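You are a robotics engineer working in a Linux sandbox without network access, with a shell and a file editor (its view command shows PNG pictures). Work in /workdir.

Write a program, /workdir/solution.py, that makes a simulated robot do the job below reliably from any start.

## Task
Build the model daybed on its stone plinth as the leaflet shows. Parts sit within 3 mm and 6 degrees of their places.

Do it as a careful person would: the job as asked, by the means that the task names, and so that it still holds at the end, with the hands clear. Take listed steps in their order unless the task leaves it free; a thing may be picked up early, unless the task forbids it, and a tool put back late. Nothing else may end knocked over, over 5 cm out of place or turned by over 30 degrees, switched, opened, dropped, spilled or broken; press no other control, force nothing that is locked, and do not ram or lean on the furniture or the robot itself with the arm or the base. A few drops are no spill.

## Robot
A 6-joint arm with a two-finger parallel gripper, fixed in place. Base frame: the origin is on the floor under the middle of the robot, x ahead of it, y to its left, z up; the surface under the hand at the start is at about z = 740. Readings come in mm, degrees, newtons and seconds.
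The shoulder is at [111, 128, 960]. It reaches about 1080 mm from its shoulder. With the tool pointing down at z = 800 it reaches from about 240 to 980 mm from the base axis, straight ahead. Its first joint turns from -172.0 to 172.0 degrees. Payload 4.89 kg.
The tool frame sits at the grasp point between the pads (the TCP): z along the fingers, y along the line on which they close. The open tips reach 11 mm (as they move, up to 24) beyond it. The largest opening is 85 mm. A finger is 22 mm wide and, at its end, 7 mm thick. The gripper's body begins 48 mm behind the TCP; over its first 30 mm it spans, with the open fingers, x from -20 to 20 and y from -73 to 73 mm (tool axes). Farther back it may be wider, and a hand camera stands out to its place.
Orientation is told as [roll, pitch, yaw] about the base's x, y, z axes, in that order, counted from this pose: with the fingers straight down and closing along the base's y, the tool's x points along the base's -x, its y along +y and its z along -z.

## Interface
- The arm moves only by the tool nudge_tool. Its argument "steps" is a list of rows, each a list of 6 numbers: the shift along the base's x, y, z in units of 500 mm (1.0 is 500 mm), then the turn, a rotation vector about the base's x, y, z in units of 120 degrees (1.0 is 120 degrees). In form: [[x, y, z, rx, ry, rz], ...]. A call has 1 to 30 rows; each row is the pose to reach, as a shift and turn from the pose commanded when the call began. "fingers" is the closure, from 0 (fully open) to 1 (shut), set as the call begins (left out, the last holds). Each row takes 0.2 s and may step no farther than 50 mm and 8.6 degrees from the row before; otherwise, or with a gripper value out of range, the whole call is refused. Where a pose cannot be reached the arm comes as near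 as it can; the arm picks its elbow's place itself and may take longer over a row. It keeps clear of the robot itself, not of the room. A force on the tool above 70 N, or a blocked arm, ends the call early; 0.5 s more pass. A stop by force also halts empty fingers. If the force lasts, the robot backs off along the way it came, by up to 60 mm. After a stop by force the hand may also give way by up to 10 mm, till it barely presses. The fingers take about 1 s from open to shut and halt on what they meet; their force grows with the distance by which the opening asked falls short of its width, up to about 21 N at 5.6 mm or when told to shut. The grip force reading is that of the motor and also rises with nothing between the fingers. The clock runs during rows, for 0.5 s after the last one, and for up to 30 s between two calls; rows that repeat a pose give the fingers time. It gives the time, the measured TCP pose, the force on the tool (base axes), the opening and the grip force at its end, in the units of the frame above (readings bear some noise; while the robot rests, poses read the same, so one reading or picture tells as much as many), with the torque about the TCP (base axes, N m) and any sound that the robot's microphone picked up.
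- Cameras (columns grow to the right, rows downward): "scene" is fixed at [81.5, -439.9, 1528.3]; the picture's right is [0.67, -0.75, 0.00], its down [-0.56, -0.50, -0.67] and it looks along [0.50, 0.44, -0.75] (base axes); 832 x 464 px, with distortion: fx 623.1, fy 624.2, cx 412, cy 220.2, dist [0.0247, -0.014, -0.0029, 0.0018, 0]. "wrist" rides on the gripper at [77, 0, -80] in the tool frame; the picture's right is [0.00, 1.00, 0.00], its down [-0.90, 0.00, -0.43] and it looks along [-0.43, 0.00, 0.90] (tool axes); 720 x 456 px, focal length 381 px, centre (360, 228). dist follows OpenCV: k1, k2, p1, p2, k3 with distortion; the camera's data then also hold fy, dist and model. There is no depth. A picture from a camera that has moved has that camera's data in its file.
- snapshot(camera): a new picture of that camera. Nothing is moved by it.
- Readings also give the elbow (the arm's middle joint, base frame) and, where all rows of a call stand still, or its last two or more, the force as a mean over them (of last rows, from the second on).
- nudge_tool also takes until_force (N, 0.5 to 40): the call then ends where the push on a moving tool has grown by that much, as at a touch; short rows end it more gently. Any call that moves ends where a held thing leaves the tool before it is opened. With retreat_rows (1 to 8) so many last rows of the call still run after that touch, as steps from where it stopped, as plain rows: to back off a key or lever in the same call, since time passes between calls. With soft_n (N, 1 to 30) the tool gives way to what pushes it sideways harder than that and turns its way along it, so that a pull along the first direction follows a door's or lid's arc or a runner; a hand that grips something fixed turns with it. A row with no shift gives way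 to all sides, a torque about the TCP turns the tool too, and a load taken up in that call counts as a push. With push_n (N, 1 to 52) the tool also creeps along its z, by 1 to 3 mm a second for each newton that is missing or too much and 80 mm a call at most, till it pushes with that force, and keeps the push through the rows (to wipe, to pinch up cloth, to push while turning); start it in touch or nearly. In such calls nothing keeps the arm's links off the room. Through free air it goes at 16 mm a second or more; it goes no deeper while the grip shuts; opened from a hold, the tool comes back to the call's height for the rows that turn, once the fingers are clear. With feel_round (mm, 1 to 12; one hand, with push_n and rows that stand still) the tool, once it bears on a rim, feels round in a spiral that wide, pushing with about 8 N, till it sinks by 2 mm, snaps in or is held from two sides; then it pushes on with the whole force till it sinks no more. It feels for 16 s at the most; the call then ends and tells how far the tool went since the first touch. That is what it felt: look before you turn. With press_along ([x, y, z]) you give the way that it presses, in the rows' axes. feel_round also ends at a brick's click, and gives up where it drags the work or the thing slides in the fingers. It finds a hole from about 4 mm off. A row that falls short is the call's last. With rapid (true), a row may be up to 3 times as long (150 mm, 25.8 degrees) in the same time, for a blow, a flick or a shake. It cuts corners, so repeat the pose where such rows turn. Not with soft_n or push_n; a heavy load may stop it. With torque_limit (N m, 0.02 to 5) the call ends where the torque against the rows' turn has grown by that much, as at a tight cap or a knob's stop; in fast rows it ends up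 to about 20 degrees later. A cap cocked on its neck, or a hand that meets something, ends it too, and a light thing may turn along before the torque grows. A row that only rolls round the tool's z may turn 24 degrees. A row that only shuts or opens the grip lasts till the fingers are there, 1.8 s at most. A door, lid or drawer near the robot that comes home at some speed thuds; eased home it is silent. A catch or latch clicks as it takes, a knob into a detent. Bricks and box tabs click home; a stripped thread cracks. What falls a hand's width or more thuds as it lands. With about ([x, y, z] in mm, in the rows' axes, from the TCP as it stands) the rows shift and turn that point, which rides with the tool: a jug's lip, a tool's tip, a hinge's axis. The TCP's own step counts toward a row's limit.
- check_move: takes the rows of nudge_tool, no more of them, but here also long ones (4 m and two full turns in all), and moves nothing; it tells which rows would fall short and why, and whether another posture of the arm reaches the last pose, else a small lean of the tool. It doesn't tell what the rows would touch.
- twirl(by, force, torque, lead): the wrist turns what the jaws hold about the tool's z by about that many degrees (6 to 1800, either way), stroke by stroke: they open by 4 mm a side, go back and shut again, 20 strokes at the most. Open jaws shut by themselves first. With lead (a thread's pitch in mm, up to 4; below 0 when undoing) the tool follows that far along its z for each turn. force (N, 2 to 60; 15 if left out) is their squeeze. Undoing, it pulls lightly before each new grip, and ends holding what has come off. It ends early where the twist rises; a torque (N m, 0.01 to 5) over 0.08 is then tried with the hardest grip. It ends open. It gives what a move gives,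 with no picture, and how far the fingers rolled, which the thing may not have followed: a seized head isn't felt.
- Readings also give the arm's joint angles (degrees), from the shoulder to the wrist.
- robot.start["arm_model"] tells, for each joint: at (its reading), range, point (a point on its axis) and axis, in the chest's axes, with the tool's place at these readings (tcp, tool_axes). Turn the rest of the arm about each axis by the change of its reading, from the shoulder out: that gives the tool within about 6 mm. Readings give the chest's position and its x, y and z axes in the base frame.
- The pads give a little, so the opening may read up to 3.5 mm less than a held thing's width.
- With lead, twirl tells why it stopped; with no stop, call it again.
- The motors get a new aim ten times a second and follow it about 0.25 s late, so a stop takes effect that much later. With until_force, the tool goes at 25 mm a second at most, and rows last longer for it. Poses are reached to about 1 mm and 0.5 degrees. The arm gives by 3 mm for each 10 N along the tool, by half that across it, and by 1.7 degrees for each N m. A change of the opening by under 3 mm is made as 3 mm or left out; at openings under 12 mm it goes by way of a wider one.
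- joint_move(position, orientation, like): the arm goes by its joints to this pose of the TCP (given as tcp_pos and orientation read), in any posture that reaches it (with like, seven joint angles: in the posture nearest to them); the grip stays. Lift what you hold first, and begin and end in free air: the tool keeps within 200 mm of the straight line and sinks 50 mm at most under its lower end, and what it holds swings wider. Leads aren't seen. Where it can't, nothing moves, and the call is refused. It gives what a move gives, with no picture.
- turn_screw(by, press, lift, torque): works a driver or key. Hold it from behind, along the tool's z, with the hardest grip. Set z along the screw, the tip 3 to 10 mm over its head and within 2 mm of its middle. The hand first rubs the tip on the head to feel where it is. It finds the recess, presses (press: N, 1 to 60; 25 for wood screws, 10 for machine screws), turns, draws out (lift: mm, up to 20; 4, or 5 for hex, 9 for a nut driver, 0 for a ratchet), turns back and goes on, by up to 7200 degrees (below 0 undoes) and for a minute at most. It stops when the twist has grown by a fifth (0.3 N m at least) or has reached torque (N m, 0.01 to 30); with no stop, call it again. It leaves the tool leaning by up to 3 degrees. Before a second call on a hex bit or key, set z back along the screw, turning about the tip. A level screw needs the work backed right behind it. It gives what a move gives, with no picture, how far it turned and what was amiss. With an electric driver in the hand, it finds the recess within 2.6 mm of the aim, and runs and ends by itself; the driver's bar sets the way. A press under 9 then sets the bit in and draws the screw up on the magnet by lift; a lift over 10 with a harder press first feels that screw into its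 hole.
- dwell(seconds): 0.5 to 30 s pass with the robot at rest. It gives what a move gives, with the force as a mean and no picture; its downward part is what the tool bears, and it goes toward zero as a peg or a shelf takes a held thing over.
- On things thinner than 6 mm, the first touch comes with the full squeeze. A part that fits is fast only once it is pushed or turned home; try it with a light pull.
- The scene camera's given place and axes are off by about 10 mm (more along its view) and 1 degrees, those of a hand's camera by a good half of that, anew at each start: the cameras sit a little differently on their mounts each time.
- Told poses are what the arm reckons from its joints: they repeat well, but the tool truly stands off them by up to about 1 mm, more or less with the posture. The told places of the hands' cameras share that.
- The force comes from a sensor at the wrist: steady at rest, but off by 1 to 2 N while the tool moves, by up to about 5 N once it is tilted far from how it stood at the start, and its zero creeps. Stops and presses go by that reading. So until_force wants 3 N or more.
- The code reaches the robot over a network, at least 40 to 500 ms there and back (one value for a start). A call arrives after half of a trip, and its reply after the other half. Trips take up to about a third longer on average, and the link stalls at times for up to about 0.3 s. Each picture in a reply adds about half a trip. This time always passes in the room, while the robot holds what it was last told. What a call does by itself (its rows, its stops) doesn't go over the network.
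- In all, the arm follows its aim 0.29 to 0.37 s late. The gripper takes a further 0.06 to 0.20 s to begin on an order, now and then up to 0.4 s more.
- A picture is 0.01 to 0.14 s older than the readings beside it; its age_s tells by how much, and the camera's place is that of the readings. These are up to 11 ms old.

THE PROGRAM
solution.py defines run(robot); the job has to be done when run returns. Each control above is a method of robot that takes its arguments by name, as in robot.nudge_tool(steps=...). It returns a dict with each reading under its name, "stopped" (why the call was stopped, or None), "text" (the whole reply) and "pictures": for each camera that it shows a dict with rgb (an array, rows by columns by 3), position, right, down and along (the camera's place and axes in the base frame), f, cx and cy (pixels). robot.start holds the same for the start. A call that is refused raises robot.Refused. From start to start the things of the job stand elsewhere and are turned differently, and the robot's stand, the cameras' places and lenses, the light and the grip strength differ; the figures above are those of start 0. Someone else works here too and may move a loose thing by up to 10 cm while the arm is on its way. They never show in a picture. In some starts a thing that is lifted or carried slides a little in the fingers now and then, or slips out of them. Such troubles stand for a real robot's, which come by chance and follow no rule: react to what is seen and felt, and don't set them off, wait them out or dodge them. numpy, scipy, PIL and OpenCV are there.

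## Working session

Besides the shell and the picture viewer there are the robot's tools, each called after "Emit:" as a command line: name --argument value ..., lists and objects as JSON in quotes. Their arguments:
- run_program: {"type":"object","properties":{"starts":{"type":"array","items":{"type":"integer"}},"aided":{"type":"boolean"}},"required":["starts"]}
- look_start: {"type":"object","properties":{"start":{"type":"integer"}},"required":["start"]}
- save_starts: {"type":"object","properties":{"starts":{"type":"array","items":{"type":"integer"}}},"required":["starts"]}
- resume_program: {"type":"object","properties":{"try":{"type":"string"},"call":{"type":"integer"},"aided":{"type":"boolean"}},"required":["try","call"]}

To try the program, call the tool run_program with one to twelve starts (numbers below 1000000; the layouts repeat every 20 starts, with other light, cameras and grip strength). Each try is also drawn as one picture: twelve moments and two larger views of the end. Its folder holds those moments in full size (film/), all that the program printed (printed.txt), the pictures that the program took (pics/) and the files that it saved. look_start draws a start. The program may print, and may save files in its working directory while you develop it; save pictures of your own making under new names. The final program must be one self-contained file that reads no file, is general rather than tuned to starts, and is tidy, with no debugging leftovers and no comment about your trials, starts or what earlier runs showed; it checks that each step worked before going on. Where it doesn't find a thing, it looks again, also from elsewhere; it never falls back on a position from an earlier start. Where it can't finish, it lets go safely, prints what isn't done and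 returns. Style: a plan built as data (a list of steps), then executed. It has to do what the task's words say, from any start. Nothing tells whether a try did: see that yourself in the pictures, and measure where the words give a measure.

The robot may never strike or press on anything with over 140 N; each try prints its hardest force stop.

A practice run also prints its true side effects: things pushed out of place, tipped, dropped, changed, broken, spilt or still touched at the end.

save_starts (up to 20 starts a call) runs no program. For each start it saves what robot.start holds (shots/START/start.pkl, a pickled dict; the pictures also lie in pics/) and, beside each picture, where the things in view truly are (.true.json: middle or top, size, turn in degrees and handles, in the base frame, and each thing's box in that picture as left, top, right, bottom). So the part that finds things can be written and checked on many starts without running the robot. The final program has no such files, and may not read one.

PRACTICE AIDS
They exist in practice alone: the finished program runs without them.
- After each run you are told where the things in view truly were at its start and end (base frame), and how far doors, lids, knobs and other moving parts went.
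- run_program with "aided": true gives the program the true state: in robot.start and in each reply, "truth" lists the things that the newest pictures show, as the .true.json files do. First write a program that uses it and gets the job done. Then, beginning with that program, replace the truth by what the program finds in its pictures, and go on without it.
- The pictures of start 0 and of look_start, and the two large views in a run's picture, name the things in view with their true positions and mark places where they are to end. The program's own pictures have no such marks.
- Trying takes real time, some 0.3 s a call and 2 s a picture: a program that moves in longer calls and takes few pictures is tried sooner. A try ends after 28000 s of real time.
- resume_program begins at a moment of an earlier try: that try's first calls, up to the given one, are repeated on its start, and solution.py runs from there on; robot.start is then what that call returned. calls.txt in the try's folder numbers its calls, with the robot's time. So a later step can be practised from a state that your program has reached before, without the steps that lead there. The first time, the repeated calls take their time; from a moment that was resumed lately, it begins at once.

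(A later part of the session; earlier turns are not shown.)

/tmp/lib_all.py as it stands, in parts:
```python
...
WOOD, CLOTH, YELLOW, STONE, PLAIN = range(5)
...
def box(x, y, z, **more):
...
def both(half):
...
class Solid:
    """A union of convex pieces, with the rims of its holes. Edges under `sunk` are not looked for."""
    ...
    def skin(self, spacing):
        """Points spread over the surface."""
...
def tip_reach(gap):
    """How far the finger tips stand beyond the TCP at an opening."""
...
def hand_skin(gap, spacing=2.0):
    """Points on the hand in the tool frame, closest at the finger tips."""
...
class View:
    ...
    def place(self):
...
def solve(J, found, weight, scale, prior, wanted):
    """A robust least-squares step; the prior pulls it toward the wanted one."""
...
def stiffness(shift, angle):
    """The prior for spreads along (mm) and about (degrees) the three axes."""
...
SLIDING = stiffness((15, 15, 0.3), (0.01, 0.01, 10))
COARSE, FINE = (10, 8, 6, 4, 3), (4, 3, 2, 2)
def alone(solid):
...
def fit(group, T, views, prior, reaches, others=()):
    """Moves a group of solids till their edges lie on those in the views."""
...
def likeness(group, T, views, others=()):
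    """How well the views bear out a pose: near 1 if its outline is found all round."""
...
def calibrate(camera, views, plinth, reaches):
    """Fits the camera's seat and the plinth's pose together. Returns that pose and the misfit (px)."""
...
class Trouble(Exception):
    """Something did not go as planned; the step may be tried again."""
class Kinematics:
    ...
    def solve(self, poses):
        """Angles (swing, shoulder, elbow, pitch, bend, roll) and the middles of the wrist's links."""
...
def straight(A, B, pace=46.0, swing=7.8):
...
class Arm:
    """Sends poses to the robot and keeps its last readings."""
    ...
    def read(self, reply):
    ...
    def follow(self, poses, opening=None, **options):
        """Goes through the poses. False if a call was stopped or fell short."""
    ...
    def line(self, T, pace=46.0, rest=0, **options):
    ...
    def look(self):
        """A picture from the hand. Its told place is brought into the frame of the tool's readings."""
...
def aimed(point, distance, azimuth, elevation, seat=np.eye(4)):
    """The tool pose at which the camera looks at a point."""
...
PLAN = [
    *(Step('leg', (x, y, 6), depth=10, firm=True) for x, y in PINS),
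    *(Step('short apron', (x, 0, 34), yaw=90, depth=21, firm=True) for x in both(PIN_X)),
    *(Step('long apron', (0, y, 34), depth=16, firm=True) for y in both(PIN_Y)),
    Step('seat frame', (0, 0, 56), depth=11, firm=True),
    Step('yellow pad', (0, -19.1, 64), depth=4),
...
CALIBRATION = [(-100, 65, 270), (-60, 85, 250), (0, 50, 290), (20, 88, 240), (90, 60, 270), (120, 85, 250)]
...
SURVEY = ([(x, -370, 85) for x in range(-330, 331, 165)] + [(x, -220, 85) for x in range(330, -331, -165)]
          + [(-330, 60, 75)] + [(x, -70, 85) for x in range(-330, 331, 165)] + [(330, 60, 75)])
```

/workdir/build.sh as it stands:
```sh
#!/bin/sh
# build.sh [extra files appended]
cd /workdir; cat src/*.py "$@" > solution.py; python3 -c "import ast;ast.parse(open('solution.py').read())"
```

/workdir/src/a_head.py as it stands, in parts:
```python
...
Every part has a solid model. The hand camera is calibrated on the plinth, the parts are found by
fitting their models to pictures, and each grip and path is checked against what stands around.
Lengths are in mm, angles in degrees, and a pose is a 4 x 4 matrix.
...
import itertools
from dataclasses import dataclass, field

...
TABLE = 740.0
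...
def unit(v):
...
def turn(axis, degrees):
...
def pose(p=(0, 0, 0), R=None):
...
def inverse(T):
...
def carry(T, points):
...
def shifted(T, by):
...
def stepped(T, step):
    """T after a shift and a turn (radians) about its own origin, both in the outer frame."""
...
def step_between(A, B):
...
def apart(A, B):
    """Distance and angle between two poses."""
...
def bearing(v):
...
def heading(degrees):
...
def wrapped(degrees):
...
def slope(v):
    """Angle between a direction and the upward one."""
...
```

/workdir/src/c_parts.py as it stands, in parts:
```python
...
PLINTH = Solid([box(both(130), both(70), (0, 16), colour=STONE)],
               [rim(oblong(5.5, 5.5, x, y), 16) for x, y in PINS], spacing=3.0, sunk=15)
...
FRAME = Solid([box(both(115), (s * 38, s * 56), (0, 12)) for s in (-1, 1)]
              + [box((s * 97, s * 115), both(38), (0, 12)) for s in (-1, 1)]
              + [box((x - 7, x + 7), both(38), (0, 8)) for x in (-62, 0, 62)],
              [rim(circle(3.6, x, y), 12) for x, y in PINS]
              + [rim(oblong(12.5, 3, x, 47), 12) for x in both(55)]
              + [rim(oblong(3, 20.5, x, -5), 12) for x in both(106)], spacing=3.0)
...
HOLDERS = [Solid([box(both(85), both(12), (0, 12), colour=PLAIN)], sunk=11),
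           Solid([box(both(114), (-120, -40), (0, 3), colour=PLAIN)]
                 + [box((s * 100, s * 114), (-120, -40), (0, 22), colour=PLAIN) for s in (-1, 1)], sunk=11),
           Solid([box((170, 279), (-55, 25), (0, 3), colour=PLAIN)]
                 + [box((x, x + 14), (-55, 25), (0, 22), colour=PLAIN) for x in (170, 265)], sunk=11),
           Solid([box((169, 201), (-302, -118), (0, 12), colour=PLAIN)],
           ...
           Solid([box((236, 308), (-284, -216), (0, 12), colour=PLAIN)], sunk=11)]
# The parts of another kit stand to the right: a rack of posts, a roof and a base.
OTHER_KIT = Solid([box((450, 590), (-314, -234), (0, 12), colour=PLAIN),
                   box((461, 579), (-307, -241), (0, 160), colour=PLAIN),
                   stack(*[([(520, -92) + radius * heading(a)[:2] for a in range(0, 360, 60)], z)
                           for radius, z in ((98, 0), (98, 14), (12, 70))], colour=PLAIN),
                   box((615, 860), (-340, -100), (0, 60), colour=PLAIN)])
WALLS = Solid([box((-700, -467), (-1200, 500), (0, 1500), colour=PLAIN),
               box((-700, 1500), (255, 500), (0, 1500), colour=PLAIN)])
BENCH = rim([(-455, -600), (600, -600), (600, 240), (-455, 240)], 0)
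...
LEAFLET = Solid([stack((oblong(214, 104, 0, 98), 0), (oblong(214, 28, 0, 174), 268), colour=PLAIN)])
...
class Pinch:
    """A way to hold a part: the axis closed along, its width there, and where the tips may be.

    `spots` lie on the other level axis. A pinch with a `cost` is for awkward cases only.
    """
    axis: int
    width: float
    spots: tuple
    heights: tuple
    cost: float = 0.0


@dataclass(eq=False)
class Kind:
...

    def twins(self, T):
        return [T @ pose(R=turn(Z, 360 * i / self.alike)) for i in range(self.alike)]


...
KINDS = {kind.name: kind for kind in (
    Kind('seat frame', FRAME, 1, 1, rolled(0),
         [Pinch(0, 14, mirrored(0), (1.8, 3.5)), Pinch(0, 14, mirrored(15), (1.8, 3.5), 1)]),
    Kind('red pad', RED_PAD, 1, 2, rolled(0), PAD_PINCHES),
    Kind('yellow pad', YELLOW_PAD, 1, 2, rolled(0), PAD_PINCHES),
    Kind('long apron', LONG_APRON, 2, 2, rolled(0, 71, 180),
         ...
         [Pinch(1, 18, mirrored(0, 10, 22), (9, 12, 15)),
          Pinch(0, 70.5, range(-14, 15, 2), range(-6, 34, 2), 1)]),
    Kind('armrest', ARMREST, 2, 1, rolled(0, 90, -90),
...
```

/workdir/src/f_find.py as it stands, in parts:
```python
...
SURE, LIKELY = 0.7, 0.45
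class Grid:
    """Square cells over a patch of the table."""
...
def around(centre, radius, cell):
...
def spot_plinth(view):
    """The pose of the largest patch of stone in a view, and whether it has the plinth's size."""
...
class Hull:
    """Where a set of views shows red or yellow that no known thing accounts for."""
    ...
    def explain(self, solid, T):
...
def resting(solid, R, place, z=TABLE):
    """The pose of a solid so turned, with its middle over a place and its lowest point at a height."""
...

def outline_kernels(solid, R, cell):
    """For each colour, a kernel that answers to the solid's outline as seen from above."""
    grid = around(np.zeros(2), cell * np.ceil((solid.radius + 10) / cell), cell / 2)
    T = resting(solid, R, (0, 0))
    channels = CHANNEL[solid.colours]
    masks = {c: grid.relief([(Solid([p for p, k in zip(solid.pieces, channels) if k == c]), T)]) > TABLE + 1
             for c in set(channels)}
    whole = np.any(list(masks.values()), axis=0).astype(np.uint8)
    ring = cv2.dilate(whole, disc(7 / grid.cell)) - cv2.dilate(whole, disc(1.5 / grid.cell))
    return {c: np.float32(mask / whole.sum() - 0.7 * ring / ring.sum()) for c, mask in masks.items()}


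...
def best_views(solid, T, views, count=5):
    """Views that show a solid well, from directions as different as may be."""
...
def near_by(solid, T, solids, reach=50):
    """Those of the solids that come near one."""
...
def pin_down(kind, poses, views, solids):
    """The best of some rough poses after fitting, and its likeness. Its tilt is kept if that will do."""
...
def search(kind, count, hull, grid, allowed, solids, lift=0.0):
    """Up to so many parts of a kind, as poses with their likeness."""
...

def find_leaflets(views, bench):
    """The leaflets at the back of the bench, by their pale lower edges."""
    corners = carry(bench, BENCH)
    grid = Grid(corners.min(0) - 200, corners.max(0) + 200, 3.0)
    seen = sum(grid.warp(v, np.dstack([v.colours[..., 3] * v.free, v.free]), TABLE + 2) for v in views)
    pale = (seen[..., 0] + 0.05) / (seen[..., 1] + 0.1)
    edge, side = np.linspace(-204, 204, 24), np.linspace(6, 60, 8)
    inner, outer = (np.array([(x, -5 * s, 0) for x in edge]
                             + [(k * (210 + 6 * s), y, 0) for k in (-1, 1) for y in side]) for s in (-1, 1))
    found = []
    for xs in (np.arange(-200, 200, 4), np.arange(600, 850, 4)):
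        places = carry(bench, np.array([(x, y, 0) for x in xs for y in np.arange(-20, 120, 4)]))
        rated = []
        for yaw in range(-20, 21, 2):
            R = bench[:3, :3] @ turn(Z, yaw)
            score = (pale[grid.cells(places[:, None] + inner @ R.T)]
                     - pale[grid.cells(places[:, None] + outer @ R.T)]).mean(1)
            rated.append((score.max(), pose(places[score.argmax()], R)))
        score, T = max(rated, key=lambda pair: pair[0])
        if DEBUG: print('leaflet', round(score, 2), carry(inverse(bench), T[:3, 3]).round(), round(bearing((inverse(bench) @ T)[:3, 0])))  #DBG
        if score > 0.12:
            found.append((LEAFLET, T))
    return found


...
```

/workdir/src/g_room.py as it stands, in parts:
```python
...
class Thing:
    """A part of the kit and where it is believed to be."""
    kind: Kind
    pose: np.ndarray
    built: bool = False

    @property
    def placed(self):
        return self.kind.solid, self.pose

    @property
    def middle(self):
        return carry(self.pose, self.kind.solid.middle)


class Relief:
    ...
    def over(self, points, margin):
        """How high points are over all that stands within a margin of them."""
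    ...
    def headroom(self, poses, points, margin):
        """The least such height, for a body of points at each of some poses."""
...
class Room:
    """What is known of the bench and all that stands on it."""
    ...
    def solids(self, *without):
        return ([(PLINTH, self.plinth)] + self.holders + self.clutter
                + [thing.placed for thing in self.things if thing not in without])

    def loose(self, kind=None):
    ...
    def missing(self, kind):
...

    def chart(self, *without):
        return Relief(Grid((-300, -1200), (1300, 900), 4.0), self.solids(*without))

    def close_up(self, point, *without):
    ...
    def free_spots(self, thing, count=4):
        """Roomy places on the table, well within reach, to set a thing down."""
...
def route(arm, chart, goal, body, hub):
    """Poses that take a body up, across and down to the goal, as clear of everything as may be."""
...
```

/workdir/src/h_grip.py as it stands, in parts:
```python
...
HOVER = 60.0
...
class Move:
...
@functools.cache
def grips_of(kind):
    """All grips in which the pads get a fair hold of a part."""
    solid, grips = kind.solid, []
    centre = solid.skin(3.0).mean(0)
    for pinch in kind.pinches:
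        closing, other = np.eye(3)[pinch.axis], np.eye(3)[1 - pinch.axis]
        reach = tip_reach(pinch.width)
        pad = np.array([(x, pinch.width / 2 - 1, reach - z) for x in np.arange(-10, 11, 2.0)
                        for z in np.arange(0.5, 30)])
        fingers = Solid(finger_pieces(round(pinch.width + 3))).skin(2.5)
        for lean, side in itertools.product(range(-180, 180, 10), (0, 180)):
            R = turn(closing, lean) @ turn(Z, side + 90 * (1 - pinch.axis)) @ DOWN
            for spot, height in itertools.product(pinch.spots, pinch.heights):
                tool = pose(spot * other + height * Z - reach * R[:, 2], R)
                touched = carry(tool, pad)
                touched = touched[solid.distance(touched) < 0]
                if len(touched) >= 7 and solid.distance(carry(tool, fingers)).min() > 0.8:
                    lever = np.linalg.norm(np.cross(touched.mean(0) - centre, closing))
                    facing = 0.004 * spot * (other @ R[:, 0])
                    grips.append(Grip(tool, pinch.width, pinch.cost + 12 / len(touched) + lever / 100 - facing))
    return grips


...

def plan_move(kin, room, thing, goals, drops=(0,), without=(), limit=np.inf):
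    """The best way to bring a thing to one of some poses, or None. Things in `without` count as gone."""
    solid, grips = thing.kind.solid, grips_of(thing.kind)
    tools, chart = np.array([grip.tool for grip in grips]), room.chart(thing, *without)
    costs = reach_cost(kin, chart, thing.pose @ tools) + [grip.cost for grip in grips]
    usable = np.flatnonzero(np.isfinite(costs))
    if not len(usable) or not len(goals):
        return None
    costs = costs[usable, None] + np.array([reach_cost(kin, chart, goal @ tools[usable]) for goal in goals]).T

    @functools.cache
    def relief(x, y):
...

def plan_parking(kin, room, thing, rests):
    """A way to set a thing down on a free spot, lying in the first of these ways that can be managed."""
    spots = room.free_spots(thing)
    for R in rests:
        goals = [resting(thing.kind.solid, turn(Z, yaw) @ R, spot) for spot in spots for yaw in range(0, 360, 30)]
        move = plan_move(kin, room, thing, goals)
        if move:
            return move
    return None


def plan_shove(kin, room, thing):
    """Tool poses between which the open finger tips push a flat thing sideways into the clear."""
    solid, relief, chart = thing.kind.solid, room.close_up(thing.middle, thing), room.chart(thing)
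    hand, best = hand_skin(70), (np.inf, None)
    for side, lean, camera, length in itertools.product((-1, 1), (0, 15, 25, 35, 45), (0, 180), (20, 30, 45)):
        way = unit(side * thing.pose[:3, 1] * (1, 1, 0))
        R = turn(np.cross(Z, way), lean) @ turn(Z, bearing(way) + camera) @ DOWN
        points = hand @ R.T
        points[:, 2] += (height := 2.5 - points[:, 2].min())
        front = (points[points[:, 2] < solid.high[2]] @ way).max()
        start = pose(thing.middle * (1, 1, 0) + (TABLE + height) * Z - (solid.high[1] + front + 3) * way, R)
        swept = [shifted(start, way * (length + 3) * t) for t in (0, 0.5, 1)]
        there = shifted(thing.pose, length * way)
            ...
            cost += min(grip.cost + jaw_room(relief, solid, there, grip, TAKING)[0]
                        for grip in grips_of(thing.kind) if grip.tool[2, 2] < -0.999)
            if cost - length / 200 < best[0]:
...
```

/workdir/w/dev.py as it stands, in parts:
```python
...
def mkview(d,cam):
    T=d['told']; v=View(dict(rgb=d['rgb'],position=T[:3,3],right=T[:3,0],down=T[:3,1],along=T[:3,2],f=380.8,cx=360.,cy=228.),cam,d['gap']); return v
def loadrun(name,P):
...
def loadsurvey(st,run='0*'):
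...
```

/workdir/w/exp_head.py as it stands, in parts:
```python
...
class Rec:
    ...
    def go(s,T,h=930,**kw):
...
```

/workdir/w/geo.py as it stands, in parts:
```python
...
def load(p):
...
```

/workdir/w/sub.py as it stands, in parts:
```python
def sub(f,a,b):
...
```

```bash
cd /workdir && python3 - <<'E'
exec(open('w/sub.py').read())
sub('c_parts.py','''    `spots` lie on the other level axis. A pinch with a `cost` is for awkward cases only.
    """''','''    `spots` lie on the other level axis. A `rough` pinch only serves to set the part down better.
    """''')
sub('c_parts.py','''    cost: float = 0.0
''','''    cost: float = 0.0
    rough: bool = False
''')
sub('c_parts.py',"range(-6, 34, 2), 1)","range(-6, 34, 2), 1, rough=True)")
sub('h_grip.py','''def grips_of(kind):
    """All grips in which the pads get a fair hold of a part."""
    solid, grips = kind.solid, []
    centre = solid.skin(3.0).mean(0)
    for pinch in kind.pinches:
''','''def grips_of(kind, rough):
    """The grips, rough or not, in which the pads get a fair hold of a part."""
    solid, grips = kind.solid, []
    centre = solid.skin(3.0).mean(0)
    for pinch in [pinch for pinch in kind.pinches if pinch.rough == rough]:
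''')
sub('h_grip.py','''def plan_move(kin, room, thing, goals, drops=(0,), without=(), limit=np.inf):
    """The best way to bring a thing to one of some poses, or None. Things in `without` count as gone."""
    solid, grips = thing.kind.solid, grips_of(thing.kind)
''','''def plan_move(kin, room, thing, goals, drops=(0,), without=(), limit=np.inf, rough=False):
    """The best way to bring a thing to one of some poses, or None. Things in `without` count as gone."""
    solid, grips = thing.kind.solid, grips_of(thing.kind, False) + (grips_of(thing.kind, True) if rough else [])
''')
sub('h_grip.py','''def plan_parking(kin, room, thing, rests):
    """A way to set a thing down on a free spot, lying in the first of these ways that can be managed."""
    spots = room.free_spots(thing)
    for R in rests:
        goals = [resting(thing.kind.solid, turn(Z, yaw) @ R, spot) for spot in spots for yaw in range(0, 360, 30)]
        move = plan_move(kin, room, thing, goals)
''','''def plan_parking(kin, room, thing, without=()):
    """A way to set a thing down on a free spot, as near upright as can be managed."""
    spots = room.free_spots(thing)
    for R in thing.kind.parks:
        goals = [resting(thing.kind.solid, turn(Z, yaw) @ R, spot) for spot in spots for yaw in range(0, 360, 30)]
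        move = plan_move(kin, room, thing, goals, without=without, rough=True)
''')
sub('h_grip.py',"grips_of(thing.kind) if grip","grips_of(thing.kind, False) if grip")
sub('c_parts.py','''    def twins(self, T):''','''    @property
    def parks(self):
        """The ways it may be set down: squarely on one of its sides."""
        return [R for R in self.rests if np.abs(R[2]).max() > 0.999]

    def twins(self, T):''')
E
cat > src/j_job.py <<'E'
# ---------------------------------------------------------------- doing the job

TRIES = 9
UNSEEN = Solid([box((-300, 1300), (-1200, 900), (TABLE, TABLE + 70), colour=PLAIN)]), np.eye(4)


class Moved(Trouble):
    """Something near a point is not where it was believed to be."""

    def __init__(self, text, point):
        super().__init__(text)
        self.point = point


class Eyes:
    """Takes the hand to where it can see, and keeps the room up to date."""

    def __init__(self, arm):
        self.arm, self.room = arm, Room(None)
        self.room.clutter = [UNSEEN]

    def travel(self, goal, opening=None, load=None):
        """Goes over to a pose. The load is a held thing and its pose in the tool frame."""
        arm, room = self.arm, self.room
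        body = [hand_skin(round(gap), 6.0) for gap in (arm.gap, arm.gap if opening is None else opening)]
        if load:
            body.append(carry(load[1], load[0].kind.solid.skin(6.0)))
        chart, body = room.chart(*(load or ())[:1]), np.vstack(body).astype(np.float32)
        hub = 520 * heading(bearing((goal if room.plinth is None else room.plinth)[:3, 3]))
        path = route(arm, chart, goal, body, hub)
        if path is None:
            raise Trouble('there is no clear way')
        if not arm.follow(path + [goal], opening):
            raise Trouble('the arm was stopped on its way: ' + str(arm.reply['stopped']))
        arm.aim = arm.pose

    def look_at(self, point, distance, azimuth, elevation):
        """A view of a point, from about that direction; None if the hand can't get there."""
        arm, chart = self.arm, self.room.chart()
        outward = bearing(point)
        for farther, lower, swing in itertools.product((0, 50, 110), (0, 8, 16, 26), (0, 0.5, 1)):
            T = aimed(point, distance + farther, azimuth + swing * wrapped(outward - azimuth), elevation - lower)
            if (arm.kin.reaches(T[None])[0] and chart.headroom([T], hand_skin(85, 6.0), 16)[0] > 16
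                    and chart.over(arm.kin.solve(T[None])[1], 60).min() > 70):
                self.travel(T, 85)
                return arm.look()
        return None

    def look_round(self, point, distance, directions):
        views = [self.look_at(point, distance, bearing(point) + turned, elevation) for turned, elevation in directions]
        return [view for view in views if view]

    def spot_plinth_from(self, lookouts):
        """The plinth's rough pose, from the first of some lookouts that shows it whole."""
        for point in lookouts:
            for distance in (450, 380, 420):
                view = self.look_at(point, distance, bearing(point), 82)
                plinth, whole = spot_plinth(view) if view else (None, False)
                if plinth is None:
                    break
                point = plinth[:3, 3]
                if whole and distance != 450:
                    return plinth, view
        raise Trouble('the plinth is not to be seen')

    def find_plinth(self):
        """Finds the plinth where the scene camera is aimed, and calibrates the hand camera on it."""
        scene = self.arm.robot.start['pictures']['scene']
        aim = scene['position'] + scene['along'] * (TABLE - scene['position'][2]) / scene['along'][2]
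        aim = aim - 80 * heading(bearing(aim))
        plinth, view = self.spot_plinth_from([turn(Z, swing) @ aim for swing in (0, -20, 10, -40)])
        top = plinth[:3, 3] + 16 * Z
        views = [view] + [self.look_at(top, distance, bearing(top) + turned, elevation)
                          for turned, elevation, distance in CALIBRATION]
        self.arm.camera.seat = np.eye(4)
        plinth, misfit = calibrate(self.arm.camera, [v for v in views if v], plinth, (20, 14, 10, 8, 4, 3, 2, 2))
        log('plinth', plinth[:3, 3], bearing(plinth[:3, 0]), 'misfit', misfit, 'seat', self.arm.camera.seat[:3, 3])  #DBG
        if misfit > 0.6:
            raise Trouble('the pictures of the plinth disagree')
        self.room.plinth = pose(plinth[:3, 3], turn(Z, bearing(plinth[:3, 0])))

    def find_bench(self):
        """Finds the bench's holders by the rails that stand in them."""
        room, views = self.room, []
        centre = room.plinth[:3, 3]
        for swings, ahead in (((-40, 0, 30), 230), ((-75, -20, 15), 160)):
            for swing in swings:
                azimuth = bearing(centre) + swing
                views.append(self.look_at(centre + ahead * heading(azimuth), 400, azimuth, 64))
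            views = [view for view in views if view]
            room.bench = locate_bench(views, centre)
            if room.bench is not None:
                break
        else:
            raise Trouble('the holders are not to be seen')
        room.holders = [(solid, room.bench) for solid in HOLDERS]
        room.clutter = [UNSEEN, (WALLS, room.bench), (OTHER_KIT, room.bench), (LEAFLET, room.bench @ pose((0, 40, 0)))]
        if room.plinth[:3, 1] @ room.bench[:3, 1] < 0:
            room.plinth = room.plinth @ pose(R=turn(Z, 180))

    def survey(self):
        """Looks over the whole bench for the loose parts."""
        room = self.room
        azimuth = bearing(room.bench[:3, 1])
        views = [self.look_at(carry(room.bench, np.array([x, y, 0])), 380, azimuth, elevation)
                 for x, y, elevation in SURVEY]
        views = [view for view in views if view]
        group = [(solid, np.eye(4)) for solid in HOLDERS]
        room.bench = fit(group, room.bench, views, SLIDING, FINE)
        room.holders = [(solid, room.bench) for solid in HOLDERS]
        leaflets = find_leaflets(views, room.bench) or [c for c in room.clutter if c[0] is LEAFLET]
        room.clutter = [(WALLS, room.bench), (OTHER_KIT, room.bench), *leaflets]
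        corners = carry(room.bench, BENCH)
        self.take_stock(views, Grid(corners.min(0), corners.max(0), 3.0))

    def look_again(self, point):
        """Looks closely round a point where things are not as believed."""
        point = np.array([*point[:2], TABLE + 10])
        views = self.look_round(point, 300, ((-70, 76), (0, 86), (70, 76), (0, 58)))
        self.take_stock(views, around(point, 210, 3.0))

    def take_stock(self, views, grid):
        """Checks the loose things in a patch against views, and searches it for those that are missing."""
        room = self.room
        points = grid.points(*np.indices(grid.shape))
        for thing in room.loose():
            if ((thing.middle > points[0, 0]) & (thing.middle < points[-1, -1]))[:2].all():
                if len(best_views(*thing.placed, views)) >= 3:
                    T, score = pin_down(thing.kind, thing.kind.flips(thing.pose), views, room.solids(thing))
                    log('  check', thing.kind.name, thing.middle, apart(T, thing.pose), score)  #DBG
                    thing.pose = settled(thing.kind.solid, T)
                    if score < LIKELY:
                        room.things.remove(thing)
        hull = Hull(views, [thing.placed for thing in room.things] + [(OTHER_KIT, room.bench)])
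        allowed = grid.relief(room.clutter) < TABLE + 5
        model = grid.relief([(PLINTH, room.plinth)] + [t.placed for t in room.things if t.built]) - TABLE
        for lift, kind in itertools.product([0, *sorted({16, round(float(np.percentile(model[model > 0], 70)))})]
                                            if model.any() else [0], KINDS.values()):
            if room.missing(kind):
                where = allowed & (model > 0) if lift else allowed
                for T, score in search(kind, room.missing(kind), hull, grid, where, room.solids(), lift):
                    room.things.append(Thing(kind, settled(kind.solid, T)))
                    hull.explain(kind.solid, T)
                    log('  found', kind.name, room.things[-1].middle, round(bearing(T[:3, 0])), 'tilt', round(slope(T[:3, 2])), score)  #DBG
        log('  missing', [kind.name for kind in KINDS.values() if room.missing(kind)])  #DBG

    def sight_model(self, views, reaches, held=None):
        """Brings the plinth, with all that is built on it, to where the views show it."""
        room = self.room
        firm = [thing for thing in room.things if thing.built and thing.built.firm]
        group = alone(PLINTH) + [(thing.kind.solid, inverse(room.plinth) @ thing.pose) for thing in firm]
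        others = near_by(PLINTH, room.plinth, [t.placed for t in room.things if t not in firm and t is not held], 70)
        others += [held.placed] if held else []
        T = fit(group, room.plinth, views, SLIDING, reaches, others)
        score = likeness(group, T, views, others)
        log('    model', step_between(room.plinth, T)[:3], apart(room.plinth, T)[1], score)  #DBG
        if score < 0.3:
            return False
        room.move_model(T)
        return True

    def find_model(self):
        """Finds the plinth anew, after it was moved."""
        room = self.room
        centre = room.plinth[:3, 3]
        views = self.look_round(centre, 380, ((-40, 80), (40, 80)))
        if not self.sight_model(views, COARSE + FINE):
            plinth, _ = self.spot_plinth_from([centre, turn(Z, -15) @ centre])
            room.move_model(min((plinth, plinth @ pose(R=turn(Z, 180))), key=lambda T: apart(T, room.plinth)[1]))
            views = self.look_round(plinth[:3, 3], 300, ((-40, 80), (40, 80)))
            if not self.sight_model(views, (20, 14) + COARSE + FINE):
                raise Trouble('the plinth is not to be seen')


class Hands:
    """Takes things, puts them in and pushes them, checking each act."""

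    def __init__(self, eyes):
        self.eyes, self.arm, self.room = eyes, eyes.arm, eyes.room
        self.move, self.hold, self.source = None, None, None

    def rise(self, height, opening=None):
        arm = self.arm
        start = shifted(arm.aim, min(height, 14) * Z)
        return arm.follow(straight(arm.aim, start, 7) + straight(start, shifted(arm.aim, height * Z), 30), opening)

    def trim(self, wanted):
        """Takes out what the joints' friction left of a move, arriving from above."""
        arm = self.arm
        aim = stepped(arm.aim, step_between(arm.pose, wanted))
        arm.follow(straight(arm.aim, shifted(aim, 3 * Z)) + [aim, aim])

    def lower(self, target, free, force=5.0):
        """Goes straight down to a pose, feeling its way for the last bit. Returns how far short it ends."""
        arm = self.arm
        above = shifted(target, min(free, arm.pose[2, 3] - target[2, 3]) * Z)
        if apart(arm.pose, above)[0] > 1 and not arm.line(above, 25, rest=1):
            raise Trouble('the hand was stopped: ' + str(arm.reply['stopped']))
        if np.linalg.norm((above - arm.pose)[:2, 3]) > 0.9:
            self.trim(above)
        return self.press(target[2, 3], force)

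    def press(self, z, force):
        arm = self.arm
        arm.line(shifted(arm.aim, (z - arm.pose[2, 3]) * Z), 3.0, until_force=force)
        return arm.pose[2, 3] - z

    def confirm(self, thing):
        """Checks from above that a thing is where it was believed to be, and refines its pose."""
        room, group, views = self.room, alone(thing.kind.solid), [self.arm.look()]
        others = near_by(*thing.placed, room.solids(thing))
        tried = [fit(group, T, views, SLIDING, COARSE + FINE, others) for T in thing.kind.flips(thing.pose)]
        score, T = max(((likeness(group, T, views, others), T) for T in tried), key=lambda pair: pair[0])
        distance, angle = apart(T, thing.pose)
        log('    confirm', step_between(thing.pose, T)[:3], angle, score)  #DBG
        if score < LIKELY:
            raise Moved(f'the {thing.kind.name} is not where it was', thing.middle)
        thing.pose = T
        if distance > 3 or angle > 5:
            raise Trouble(f'the {thing.kind.name} lies a little differently')

    def take(self, move):
        arm, thing, grip = self.arm, move.thing, move.grip
        self.eyes.travel(shifted(thing.pose @ grip.tool, HOVER * Z), move.take_gap)
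        self.confirm(thing)
        target = thing.pose @ grip.tool
        tips = carry(target, hand_skin(move.take_gap))[:, 2].min()
        short = self.lower(target, carry(thing.pose, thing.kind.solid.corners)[:, 2].max() - tips + 5)
        if short > 2.5:
            self.rise(HOVER)
            raise Moved(f'the fingers met something over the {thing.kind.name}', thing.middle)
        if arm.reply['stopped']:
            arm.line(shifted(arm.aim, 1.5 * Z))
        arm.follow([arm.aim] * 2, 0)
        error = step_between(np.eye(4), inverse(arm.pose) @ target)
        log('    took', 'short', short, 'error', error[:3], 'gap', arm.gap, 'force', arm.force)  #DBG
        self.move, self.source = move, arm.pose
        self.hold = stepped(np.eye(4), error * (1, 0, 1, 0, 1, 0)) @ inverse(grip.tool)
        self.check_hold()
        self.rise(HOVER)
        self.check_hold()
        self.sight_held(arm.look())

    def check_hold(self):
        arm, move = self.arm, self.move
        if abs(arm.gap + 0.5 - move.grip.width) > 3:
            point = carry(arm.pose @ self.hold, move.thing.kind.solid.middle)
            self.move = None
            self.room.things.remove(move.thing)
            self.rise(HOVER, move.take_gap)
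            raise Moved(f'the {move.thing.kind.name} is not in the fingers', point)

    def sight_held(self, view):
        """Measures how the held thing sits between the pads; it can only slide and turn in their plane."""
        thing, grip = self.move.thing, self.move.grip
        tips = view.tool @ pose(tip_reach(grip.width) * Z)
        group = [(thing.kind.solid, inverse(tips) @ view.tool @ self.hold)]
        axes = np.kron(np.eye(2), tips[:3, :3])
        prior = axes @ stiffness((1.5, 0.5, 1.5), (0.4, 2, 0.4)) @ axes.T
        T = fit(group, tips, [view], prior, (8, 6) + FINE)
        before, after = (likeness(group, pose_, [view]) for pose_ in (tips, T))
        log('    held', step_between(np.eye(4), inverse(tips) @ T) * (1, 1, 1, 57, 57, 57), before, after)  #DBG
        if after > before + 0.02:
            self.hold = inverse(view.tool) @ T @ group[0][1]
        thing.pose = view.tool @ self.hold

    def carry_to(self, goal):
        """Brings the held thing to a pose."""
        try:
            self.eyes.travel(goal @ inverse(self.hold), load=(self.move.thing, self.hold))
        finally:
            self.check_hold()

    def let_go(self, opening, height=HOVER):
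        arm, thing = self.arm, self.move.thing
        thing.pose, self.move = arm.pose @ self.hold, None
        arm.follow([arm.aim] * 2, opening)
        self.rise(height)

    def set_down(self, goal, opening):
        """Stands the held thing on what is under this pose."""
        self.carry_to(shifted(goal, HOVER * Z))
        self.sight_held(self.arm.look())
        short = self.lower(shifted(goal @ inverse(self.hold), -2 * Z), 20, force=4.0) - 2
        log('    set down', short, self.arm.force)  #DBG
        self.let_go(opening)

    def line_up(self, seat, height, reaches, tolerance):
        """Brings the held thing to a height over its seat, by what the camera shows of both."""
        arm, thing = self.arm, self.move.thing
        corners = thing.kind.solid.corners
        for _ in range(4):
            view = arm.look()
            self.sight_held(view)
            if not self.eyes.sight_model([view], reaches, thing):
                raise Moved('the plinth is not where it was', None)
            wanted = shifted(self.room.plinth @ seat, height * Z)
            miss = (carry(wanted, corners) - carry(arm.pose @ self.hold, corners))[corners[:, 2] < 18]
            log('    miss', np.abs(miss).max(0))  #DBG
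            if np.linalg.norm(miss[:, :2], axis=1).max() < tolerance:
                break
            self.trim(wanted @ inverse(self.hold))
            self.check_hold()
            reaches = FINE

    def put_in(self, step):
        """Lowers the held thing into its seat and lets go."""
        arm, room, move = self.arm, self.room, self.move
        thing = move.thing
        seat = inverse(room.plinth) @ move.goal
        clear = -room.close_up(move.goal[:3, 3], thing).headroom([move.goal], thing.kind.solid.skin(3.0), 6)[0]
        high = max(clear, step.depth) + 14
        self.carry_to(shifted(move.goal, high * Z))
        self.line_up(seat, high, COARSE + FINE, 2.0)
        for attempt in range(4):
            low = max(step.depth, move.drop) + 3.5
            arm.line(shifted(room.plinth @ seat, low * Z) @ inverse(self.hold), 4.0, rest=1, until_force=6)
            self.line_up(seat, low, FINE, 0.6)
            if attempt:
                arm.line(shifted(arm.aim, 1.2 * heading(120 * attempt)))
            home = (room.plinth @ seat @ inverse(self.hold))[2, 3] + move.drop
            beyond = 0.0 if move.drop else 3.0
            short = self.press(home - beyond, 9.0 if step.firm else 4.0) - beyond
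            log('    in', 'short', short, 'force', arm.force, 'at', step_between(room.plinth @ seat, arm.pose @ self.hold) * (1, 1, 1, 57, 57, 57))  #DBG
            self.check_hold()
            if short < 1.8:
                break
            self.rise(low + 3 - move.drop - short)
        else:
            raise Trouble(f'the {step.name} does not go in')
        self.let_go(move.leave_gap, 25 if move.drop else HOVER)
        thing.pose, thing.built = room.plinth @ seat, step
        if move.drop:
            self.press_home(thing, thing.pose @ move.grip.tool)

    def press_home(self, thing, tool):
        """Presses on a part with the shut finger tips, where they held it."""
        tips = carry(tool, tip_reach(12) * Z)
        top = around(tips, 6, 1.0).relief([thing.placed]).max()
        tool = shifted(tool, (top - carry(tool, hand_skin(0))[:, 2].min()) * Z)
        self.arm.line(shifted(tool, 14 * Z), rest=5, opening=0)
        short = self.lower(shifted(tool, -3 * Z), 12, force=7.0) - 3
        log('    pressed', short, self.arm.force)  #DBG
        self.rise(HOVER)

    def shove(self, thing, start, end, there):
        arm = self.arm
        offset = inverse(thing.pose) @ start
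        self.eyes.travel(shifted(start, HOVER * Z), 70)
        way = (end - start)[:3, 3]
        if self.lower(thing.pose @ offset, 22, force=4.0) < 2.5:
            arm.line(shifted(arm.aim, way), 5.0, until_force=10)
            arm.line(shifted(arm.aim, -4 * unit(way)))
            thing.pose = there
        self.rise(HOVER)
        self.eyes.look_again(thing.middle)


class Builder:
    """Works through the plan, and deals with what goes wrong."""

    def __init__(self, robot):
        self.arm = Arm(robot)
        self.eyes = Eyes(self.arm)
        self.hands, self.room = Hands(self.eyes), self.eyes.room

    def persist(self, act, *arguments):
        """Repeats an act till it says that it is done."""
        trouble = None
        for _ in range(TRIES):
            try:
                if trouble:
                    self.recover(trouble)
                trouble = None
                if act(*arguments) is not False:
                    return
            except Trouble as caught:
                print('Trying again:', caught)
                trouble = caught
        raise trouble or Trouble('it cannot be brought into a good position')

    def recover(self, trouble):
        self.put_back()
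        if isinstance(trouble, Moved):
            if trouble.point is None:
                self.eyes.find_model()
            else:
                self.eyes.look_again(trouble.point)

    def put_back(self):
        hands = self.hands
        if hands.move:
            hands.rise(30)
            hands.set_down(hands.source @ hands.hold, hands.move.take_gap)

    def seat_of(self, step):
        """Where a step's part belongs; on the seat frame that goes by where the frame has come to lie."""
        frames = [thing for thing in self.room.things if thing.built and thing.kind.solid is FRAME]
        return (frames[0].pose @ inverse(frames[0].built.seat) if frames else self.room.plinth) @ step.seat

    def mount(self, step):
        """One go at a step. False if it only made ready for the next go."""
        room, kin = self.room, self.arm.kin
        if not room.loose(step.kind):
            self.eyes.survey()
            if not room.loose(step.kind):
                raise Trouble(f'no {step.name} is to be seen')
        goals, move = step.kind.twins(self.seat_of(step)), None
        for thing in room.loose(step.kind):
            move = plan_move(kin, room, thing, goals, step.drops, limit=move.cost if move else np.inf) or move
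        log('STEP', step.name, step.place, move and describe(move))  #DBG
        if move is None or move.cost > 1.5 + 0.4 * move.drop:
            if self.make_ready(step, goals, move):
                return False
        self.hands.take(move)
        self.hands.put_in(step)
        self.inspect(move.thing)
        return True

    def make_ready(self, step, goals, move):
        """Pushes a part into the clear, sets it down better or clears what is in its way, if that helps."""
        room, kin = self.room, self.arm.kin
        things = [move.thing] if move else room.loose(step.kind)
        for thing in things:
            shove = plan_shove(kin, room, thing)
            if shove and plan_move(kin, room, Thing(thing.kind, shove[2]), goals, step.drops, [thing],
                                   move.cost - 1 if move else np.inf):
                log('  shove')  #DBG
                self.hands.shove(thing, *shove)
                return True
        if move:
            return False
        neighbours = [other for thing in things for other in room.loose() if other not in things
                      and near_by(*thing.placed, [other.placed], 70) and plan_parking(kin, room, thing, [other])]
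        for thing in things + neighbours:
            parking = plan_parking(kin, room, thing)
            if parking:
                log('  park', thing.kind.name, describe(parking))  #DBG
                self.hands.take(parking)
                self.hands.set_down(parking.goal, parking.leave_gap)
                self.eyes.look_again(thing.middle)
                return True
        raise Moved(f'there is no way to take the {step.name}', things[0].middle)

    def inspect(self, thing):
        """Checks that a part that was let go lies in its place."""
        room, group, views = self.room, alone(thing.kind.solid), [self.arm.look()]
        self.eyes.sight_model(views, FINE)
        others = room.solids(thing)
        T = fit(group, thing.pose, views, stiffness((4, 4, 1), (1, 1, 5)), (8, 6) + FINE, others)
        score = likeness(group, T, views, others)
        log('    inspect', step_between(thing.pose, T) * (1, 1, 1, 57, 57, 57), likeness(group, thing.pose, views, others), score)  #DBG

    def build(self):
        done = 0
        try:
            for act in (self.eyes.find_plinth, self.eyes.find_bench, self.eyes.survey):
                self.persist(act)
            for step in PLAN:
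                self.persist(self.mount, step)
                done += 1
        except Trouble as trouble:
            print(f'Giving up: {trouble}. Not put in:', ', '.join(step.name for step in PLAN[done:]))
            self.put_back()
        self.hands.rise(HOVER)


def run(robot):
    Builder(robot).build()
E
python3 - <<'E'
exec(open('/workdir/w/sub.py').read())
sub('c_parts.py','''    def twins(self, T):''','''    def flips(self, T):
        """A pose, and the one end for end if that is easily taken for it."""
        return [T, T @ pose(R=turn(Z, 180))] if self.alike == 1 else [T]

    def twins(self, T):''')
sub('g_room.py','''    """A part of the kit and where it is believed to be."""
    kind: Kind
    pose: np.ndarray
    built: bool = False
''','''    """A part of the kit, where it is believed to be, and the step that has built it in."""
    kind: Kind
    pose: np.ndarray
    built: object = None
''')
sub('g_room.py','''        return ([(PLINTH, self.plinth)] + self.holders + self.clutter
''','''        return ([(PLINTH, self.plinth)] * (self.plinth is not None) + self.holders + self.clutter
''')
sub('g_room.py','''    def chart(self, *without):''','''    def move_model(self, plinth):
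        for thing in self.things:
            if thing.built:
                thing.pose = plinth @ inverse(self.plinth) @ thing.pose
        self.plinth = plinth

    def chart(self, *without):''')
sub('f_find.py','''def outline_kernels(''','''def settled(solid, T):
    """A pose that all but rests on the table, brought to rest on it."""
    gap = carry(T, solid.corners)[:, 2].min() - TABLE
    return shifted(T, -gap * Z) if gap < 1.6 and np.abs(T[2, :3]).max() > 0.999 else T


def outline_kernels(''')
sub('f_find.py','''def find_leaflets(''','''def locate_bench(views, centre):
    """The bench's pose, by a rail that stands in its holder; None if no holders bear one out."""
    hull, grid = Hull(views, []), around(centre, 520, 3.0)
    everywhere, group = np.ones(grid.shape, bool), [(solid, np.eye(4)) for solid in HOLDERS]
    best = 0.35, None
    for name, places in RACKED.items():
        kind = KINDS[name]
        for T, _ in search(replace(kind, rests=kind.rests[:1]), 3, hull, grid, everywhere, []):
            for (x, y, yaw), flip in itertools.product(places, (0, 180)):
                bench = pose((*T[:2, 3], TABLE), turn(Z, bearing(T[:3, 0]) + flip - yaw)) @ pose((-x, -y, 0))
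                if (centre - bench[:3, 3]) @ bench[:3, 1] < -100:
                    bench = fit(group, bench, views, SLIDING, (5,) + FINE)
                    best = max(best, (likeness(group, bench, views), bench), key=lambda pair: pair[0])
                    if DEBUG: print('bench', name, bench[:3, 3].round(), round(likeness(group, bench, views), 2))  #DBG
        if best[0] > SURE:
            break
    return best[1]


def find_leaflets(''')
sub('a_head.py','dataclass, field','dataclass, replace')
sub('c_parts.py','''# The parts of another kit''','''# Where parts stand in their holders, and how they are turned.
RACKED = {'backrest': [(0, 0, 0)], 'armrest': [(249, -250, 90), (295, -250, 90)],
          'long apron': [(0, -55, 0), (0, -105, 0)]}
# The parts of another kit''')
sub('h_grip.py','''    hand, best = hand_skin(70), (np.inf, None)
''','''    hand, best = hand_skin(70), (np.inf, None)
    if solid.high[2] > 16 or slope(thing.pose[:3, 2]) > 5:
        return None
''')
E
cat > w/dbg.py <<'E'


import pickle, time  #DBG
np.set_printoptions(precision=2, suppress=True, linewidth=200)
_LOG = open('log.txt', 'w')
_T = [0.0, 0]
def _fmt(a):
    if isinstance(a, (float, np.floating)): return '%.2f' % a
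    if isinstance(a, tuple): return '(' + ' '.join(map(_fmt, a)) + ')'
    return str(a)
def log(*a):
    _LOG.write('%6.1f #%03d ' % tuple(_T) + ' '.join(map(_fmt, a)) + '\n'); _LOG.flush()
def describe(m):
    a, b = m.thing.pose @ m.grip.tool, m.goal @ m.grip.tool
    tip = m.grip.tool[:3, 3] + tip_reach(m.grip.width) * m.grip.tool[:3, 2]
    return f"from {m.thing.middle.round()} cost {m.cost:.1f} w{m.grip.width:.0f} tip{tip.round().astype(int).tolist()} tilt {slope(-a[:3,2]):.0f}/{slope(-b[:3,2]):.0f} gaps {m.take_gap}/{m.leave_gap} drop {m.drop}"
_read, _look, _print = Arm.read, Arm.look, print
_STATE = open('state.pkl', 'wb')
_B = []
def _r(self, reply):
    _T[0] = reply['t']; _read(self, reply)
    if reply.get('stopped') and 'grown' not in reply['stopped'] and 'touch' not in reply['stopped']: log('  !stopped', reply['stopped'][:150])
    if reply.get('sound') : log('  !sound', reply['sound'])
def _l(self):
    v = _look(self); _T[1] += 1
    b = _B[0]; room = b.room
    pickle.dump(dict(n=_T[1], t=_T[0], told=v.told, gap=v.gap, seat=self.camera.seat, tint=self.camera.tint, pose=self.pose, plinth=room.plinth, bench=room.bench,
                     things=[(t.kind.name, t.pose, PLAN.index(t.built) if t.built else None) for t in room.things],
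                     held=b.hands.move and (b.hands.move.thing.kind.name, b.hands.hold, b.hands.move.grip.width, b.hands.move.goal)), _STATE); _STATE.flush()
    return v
Arm.read, Arm.look = _r, _l
def print(*a):
    log('PRINT', *a); _print(*a)
def run(robot):
    _B.append(Builder(robot)); _B[0].build(); log('END cpu', time.process_time())
E
cat > w/det.py <<'E'
exec(open('/workdir/w/dev.py').read())
DEBUG=True
for st in map(int,sys.argv[1:]):
    D,cam=loadsurvey(st); S=D['S']
    V=[D['survey'][i] for i in (11,13,15,6)]+D['over']
    t=time.time(); B=locate_bench(V,D['P'][:3,3]); print(st,apart(B,S),time.time()-t)
E
python3 w/det.py 0 7
```

```text
    backrest 1 [701.  85. 760.] 7 0.26
    backrest 1 [805.  83. 765.] 0 0.67
    backrest 1 [748.  81. 770.] 9 0.43
    backrest 1 [696.  23. 774.] 1 0.32
    backrest 1 [814. -85. 756.] 0 0.25
    backrest 1 [810. -45. 770.] 0 0.2
bench backrest [805.  83. 740.] 1.2
0 (np.float64(0.3654691214182328), np.float64(0.057152471414196236)) 1.5298991203308105
    backrest 1 [ 624. -581.  758.] 0 0.34
    backrest 1 [ 728. -479.  749.] 0 0.27
    backrest 1 [ 664. -617.  765.] 2 0.65
    backrest 1 [ 709. -497.  751.] 0 0.28
    backrest 1 [ 690. -515.  752.] 0 0.25
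    backrest 2 [ 728. -322.  741.] 11 0.38
bench backrest [ 664. -618.  740.] 1.24
7 (np.float64(0.8940631594366953), np.float64(0.03537533492685158)) 1.9322733879089355
```

```bash
cd /workdir && ./build.sh w/dbg.py
```

```text
(no output)
```

Emit:
run_program --starts '[12,0]'

```text
start 12: the program ran to its end; ended at 1407 s after 1061 calls; force stops 0; side effects: none; picture: runs/011_start12/film.png
truly, at the start (base frame, mm): stone plinth middle [646.0, 180.0, 748.0], turned -91.0 degrees; model leg middle [771.0, -88.0, 770.0], turned 142.0 degrees; model leg middle [518.0, 201.0, 770.0], turned 101.0 degrees; model leg middle [857.0, 40.0, 770.0], turned -105.0 degrees; model leg middle [801.0, -208.0, 770.0], turned 168.0 degrees; short apron middle [958.0, -109.0, 751.0], turned 95.0 degrees; long apron middle [750.0, 183.0, 756.0], turned -90.0 degrees; short apron middle [865.0, -42.0, 761.0], turned -90.0 degrees; long apron middle [800.0, 183.0, 756.0], turned -90.0 degrees; seat frame middle [661.0, 404.0, 746.0], turned -1.0 degrees; yellow model pad middle [741.0, 526.0, 746.0], turned 176.0 degrees; red model pad middle [437.0, 469.0, 746.0], turned -40.0 degrees; model backrest middle [855.0, 183.0, 764.0], turned -90.0 degrees; model armrest middle [605.0, -66.0, 760.0], turned 0.0 degrees; model armrest middle [605.0, -112.0, 760.0], turned 0.0 degrees; model bolster middle [440.0, -128.0, 747.0], turned 176.0 degrees
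truly, at the end (base frame, mm): stone plinth middle [644.0, 180.0, 748.0], turned -90.0 degrees; model leg middle [600.0, 77.0, 776.0], turned -1.0 degrees; model leg middle [690.0, 77.0, 776.0], turned 0.0 degrees; short apron middle [644.0, 77.0, 785.0], turned -180.0 degrees; seat frame middle [645.0, 181.0, 802.0], turned -90.0 degrees; yellow model pad middle [627.0, 183.0, 811.0], turned 90.0 degrees; red model pad middle [664.0, 183.0, 811.0], turned -90.0 degrees; model backrest middle [855.0, 183.0, 764.0], turned -90.0 degrees; model armrest middle [605.0, -66.0, 760.0], turned 0.0 degrees; model armrest middle [605.0, -112.0, 760.0], turned 0.0 degrees; model cushion middle [770.0, -143.0, 747.0], turned -111.0 degrees; model bolster middle [644.0, 99.0, 823.0], turned 88.0 degrees; model cushion middle [854.0, -152.0, 747.0], turned -89.0 degrees; model table middle [421.0, -33.0, 752.0], turned 1.0 degrees; lantern roof middle [760.0, -327.0, 774.0], turned -90.0 degrees; lantern post middle [603.0, -281.0, 815.0], turned -90.0 degrees
Trying again: the leg is not in the fingers
Trying again: the plinth is not where it was
Trying again: the leg is not where it was
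Trying again: no leg is to be seen
Trying again: no leg is to be seen
Trying again: no leg is to be seen
Trying again: no leg is to be seen
Trying again: no leg is to be seen
Trying again: the bolster lies a little differently
Trying again: the bolster does not go in
Trying again: the bolster lies a little differently
Trying again: the plinth is not where it was
Trying again: the bolster does not go in
Trying again: the bolster does not go in
Trying again: the bolster does not go in
Trying again: the bolster is not where it was
Trying again: the plinth is not where it was
Trying again: the bolster does not go in
Trying again: the bolster does not go in
Trying again: the bolster does not go in
Trying again: the bolster is not where it was
Trying again: the bolster is not in the fingers
Trying again: no bolster is to be seen
Trying again: no bolster is to be seen
Giving up: no bolster is to be seen. Not put in: bolster, low table, cushion, cushion, backrest, armrest, armrest

start 0: the program ran to its end; ended at 1635 s after 971 calls; force stops 3, the hardest at 76 N; side effects: none; picture: runs/011_start0/film.png
truly, at the start (base frame, mm): stone plinth middle [574.0, 81.0, 748.0], turned -91.0 degrees; model leg middle [697.0, -79.0, 770.0], turned 59.0 degrees; model leg middle [596.0, -344.0, 770.0], turned -73.0 degrees; model leg middle [818.0, -234.0, 770.0], turned -10.0 degrees; model leg middle [423.0, 185.0, 770.0], turned -143.0 degrees; short apron middle [561.0, -242.0, 751.0], turned -1.0 degrees; long apron middle [700.0, 83.0, 756.0], turned -90.0 degrees; short apron middle [815.0, -142.0, 761.0], turned -90.0 degrees; long apron middle [750.0, 83.0, 756.0], turned -90.0 degrees; seat frame middle [604.0, 307.0, 746.0], turned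 -5.0 degrees; yellow model pad middle [653.0, 415.0, 746.0], turned 3.0 degrees; red model pad middle [608.0, 500.0, 746.0], turned 1.0 degrees; model backrest middle [805.0, 83.0, 764.0], turned -90.0 degrees; model armrest middle [555.0, -166.0, 760.0], turned 0.0 degrees; model armrest middle [555.0, -212.0, 760.0], turned 0.0 degrees; model bolster middle [676.0, -182.0, 747.0], turned -48.0 degrees
truly, at the end (base frame, mm): stone plinth middle [574.0, 81.0, 748.0], turned -91.0 degrees; model leg middle [531.0, 187.0, 776.0], turned 179.0 degrees; model leg middle [616.0, -23.0, 776.0], turned -93.0 degrees; model leg middle [527.0, -21.0, 776.0], turned -2.0 degrees; short apron middle [571.0, -22.0, 785.0], turned -2.0 degrees; long apron middle [529.0, 83.0, 785.0], turned 89.0 degrees; seat frame middle [573.0, 82.0, 802.0], turned -91.0 degrees; yellow model pad middle [554.0, 83.0, 810.0], turned -91.0 degrees; red model pad middle [591.0, 82.0, 810.0], turned -92.0 degrees; model backrest middle [805.0, 83.0, 764.0], turned -90.0 degrees; model armrest middle [555.0, -166.0, 760.0], turned 0.0 degrees; model armrest middle [555.0, -212.0, 760.0], turned 0.0 degrees; model bolster middle [570.0, -5.0, 823.0], turned 89.0 degrees; model cushion middle [565.0, 138.0, 838.0], turned -3.0 degrees; model bolster middle [588.0, 139.0, 823.0], turned -80.0 degrees; model cushion middle [729.0, -267.0, 747.0], turned 14.0 degrees
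Trying again: the long apron does not go in
Trying again: the long apron does not go in
Trying again: the long apron does not go in
Trying again: the bolster does not go in
Trying again: the bolster lies a little differently
Trying again: the bolster lies a little differently
Trying again: the bolster is not in the fingers
Trying again: the bolster does not go in
Trying again: the bolster does not go in
Trying again: the bolster does not go in
Trying again: the bolster is not where it was
Trying again: the cushion does not go in
Trying again: the cushion is not in the fingers
Trying again: the arm was stopped on its way: None
Trying again: there is no way to take the cushion
Trying again: the arm was stopped on its way: None
Trying again: the cushion lies a little differently
Trying again: the arm was stopped on its way: None
Trying again: the arm was stopped on its way: None
Trying again: the arm was stopped on its way: None
Giving up: the arm was stopped on its way: None. Not put in: cushion, cushion, backrest, armrest, armrest
```

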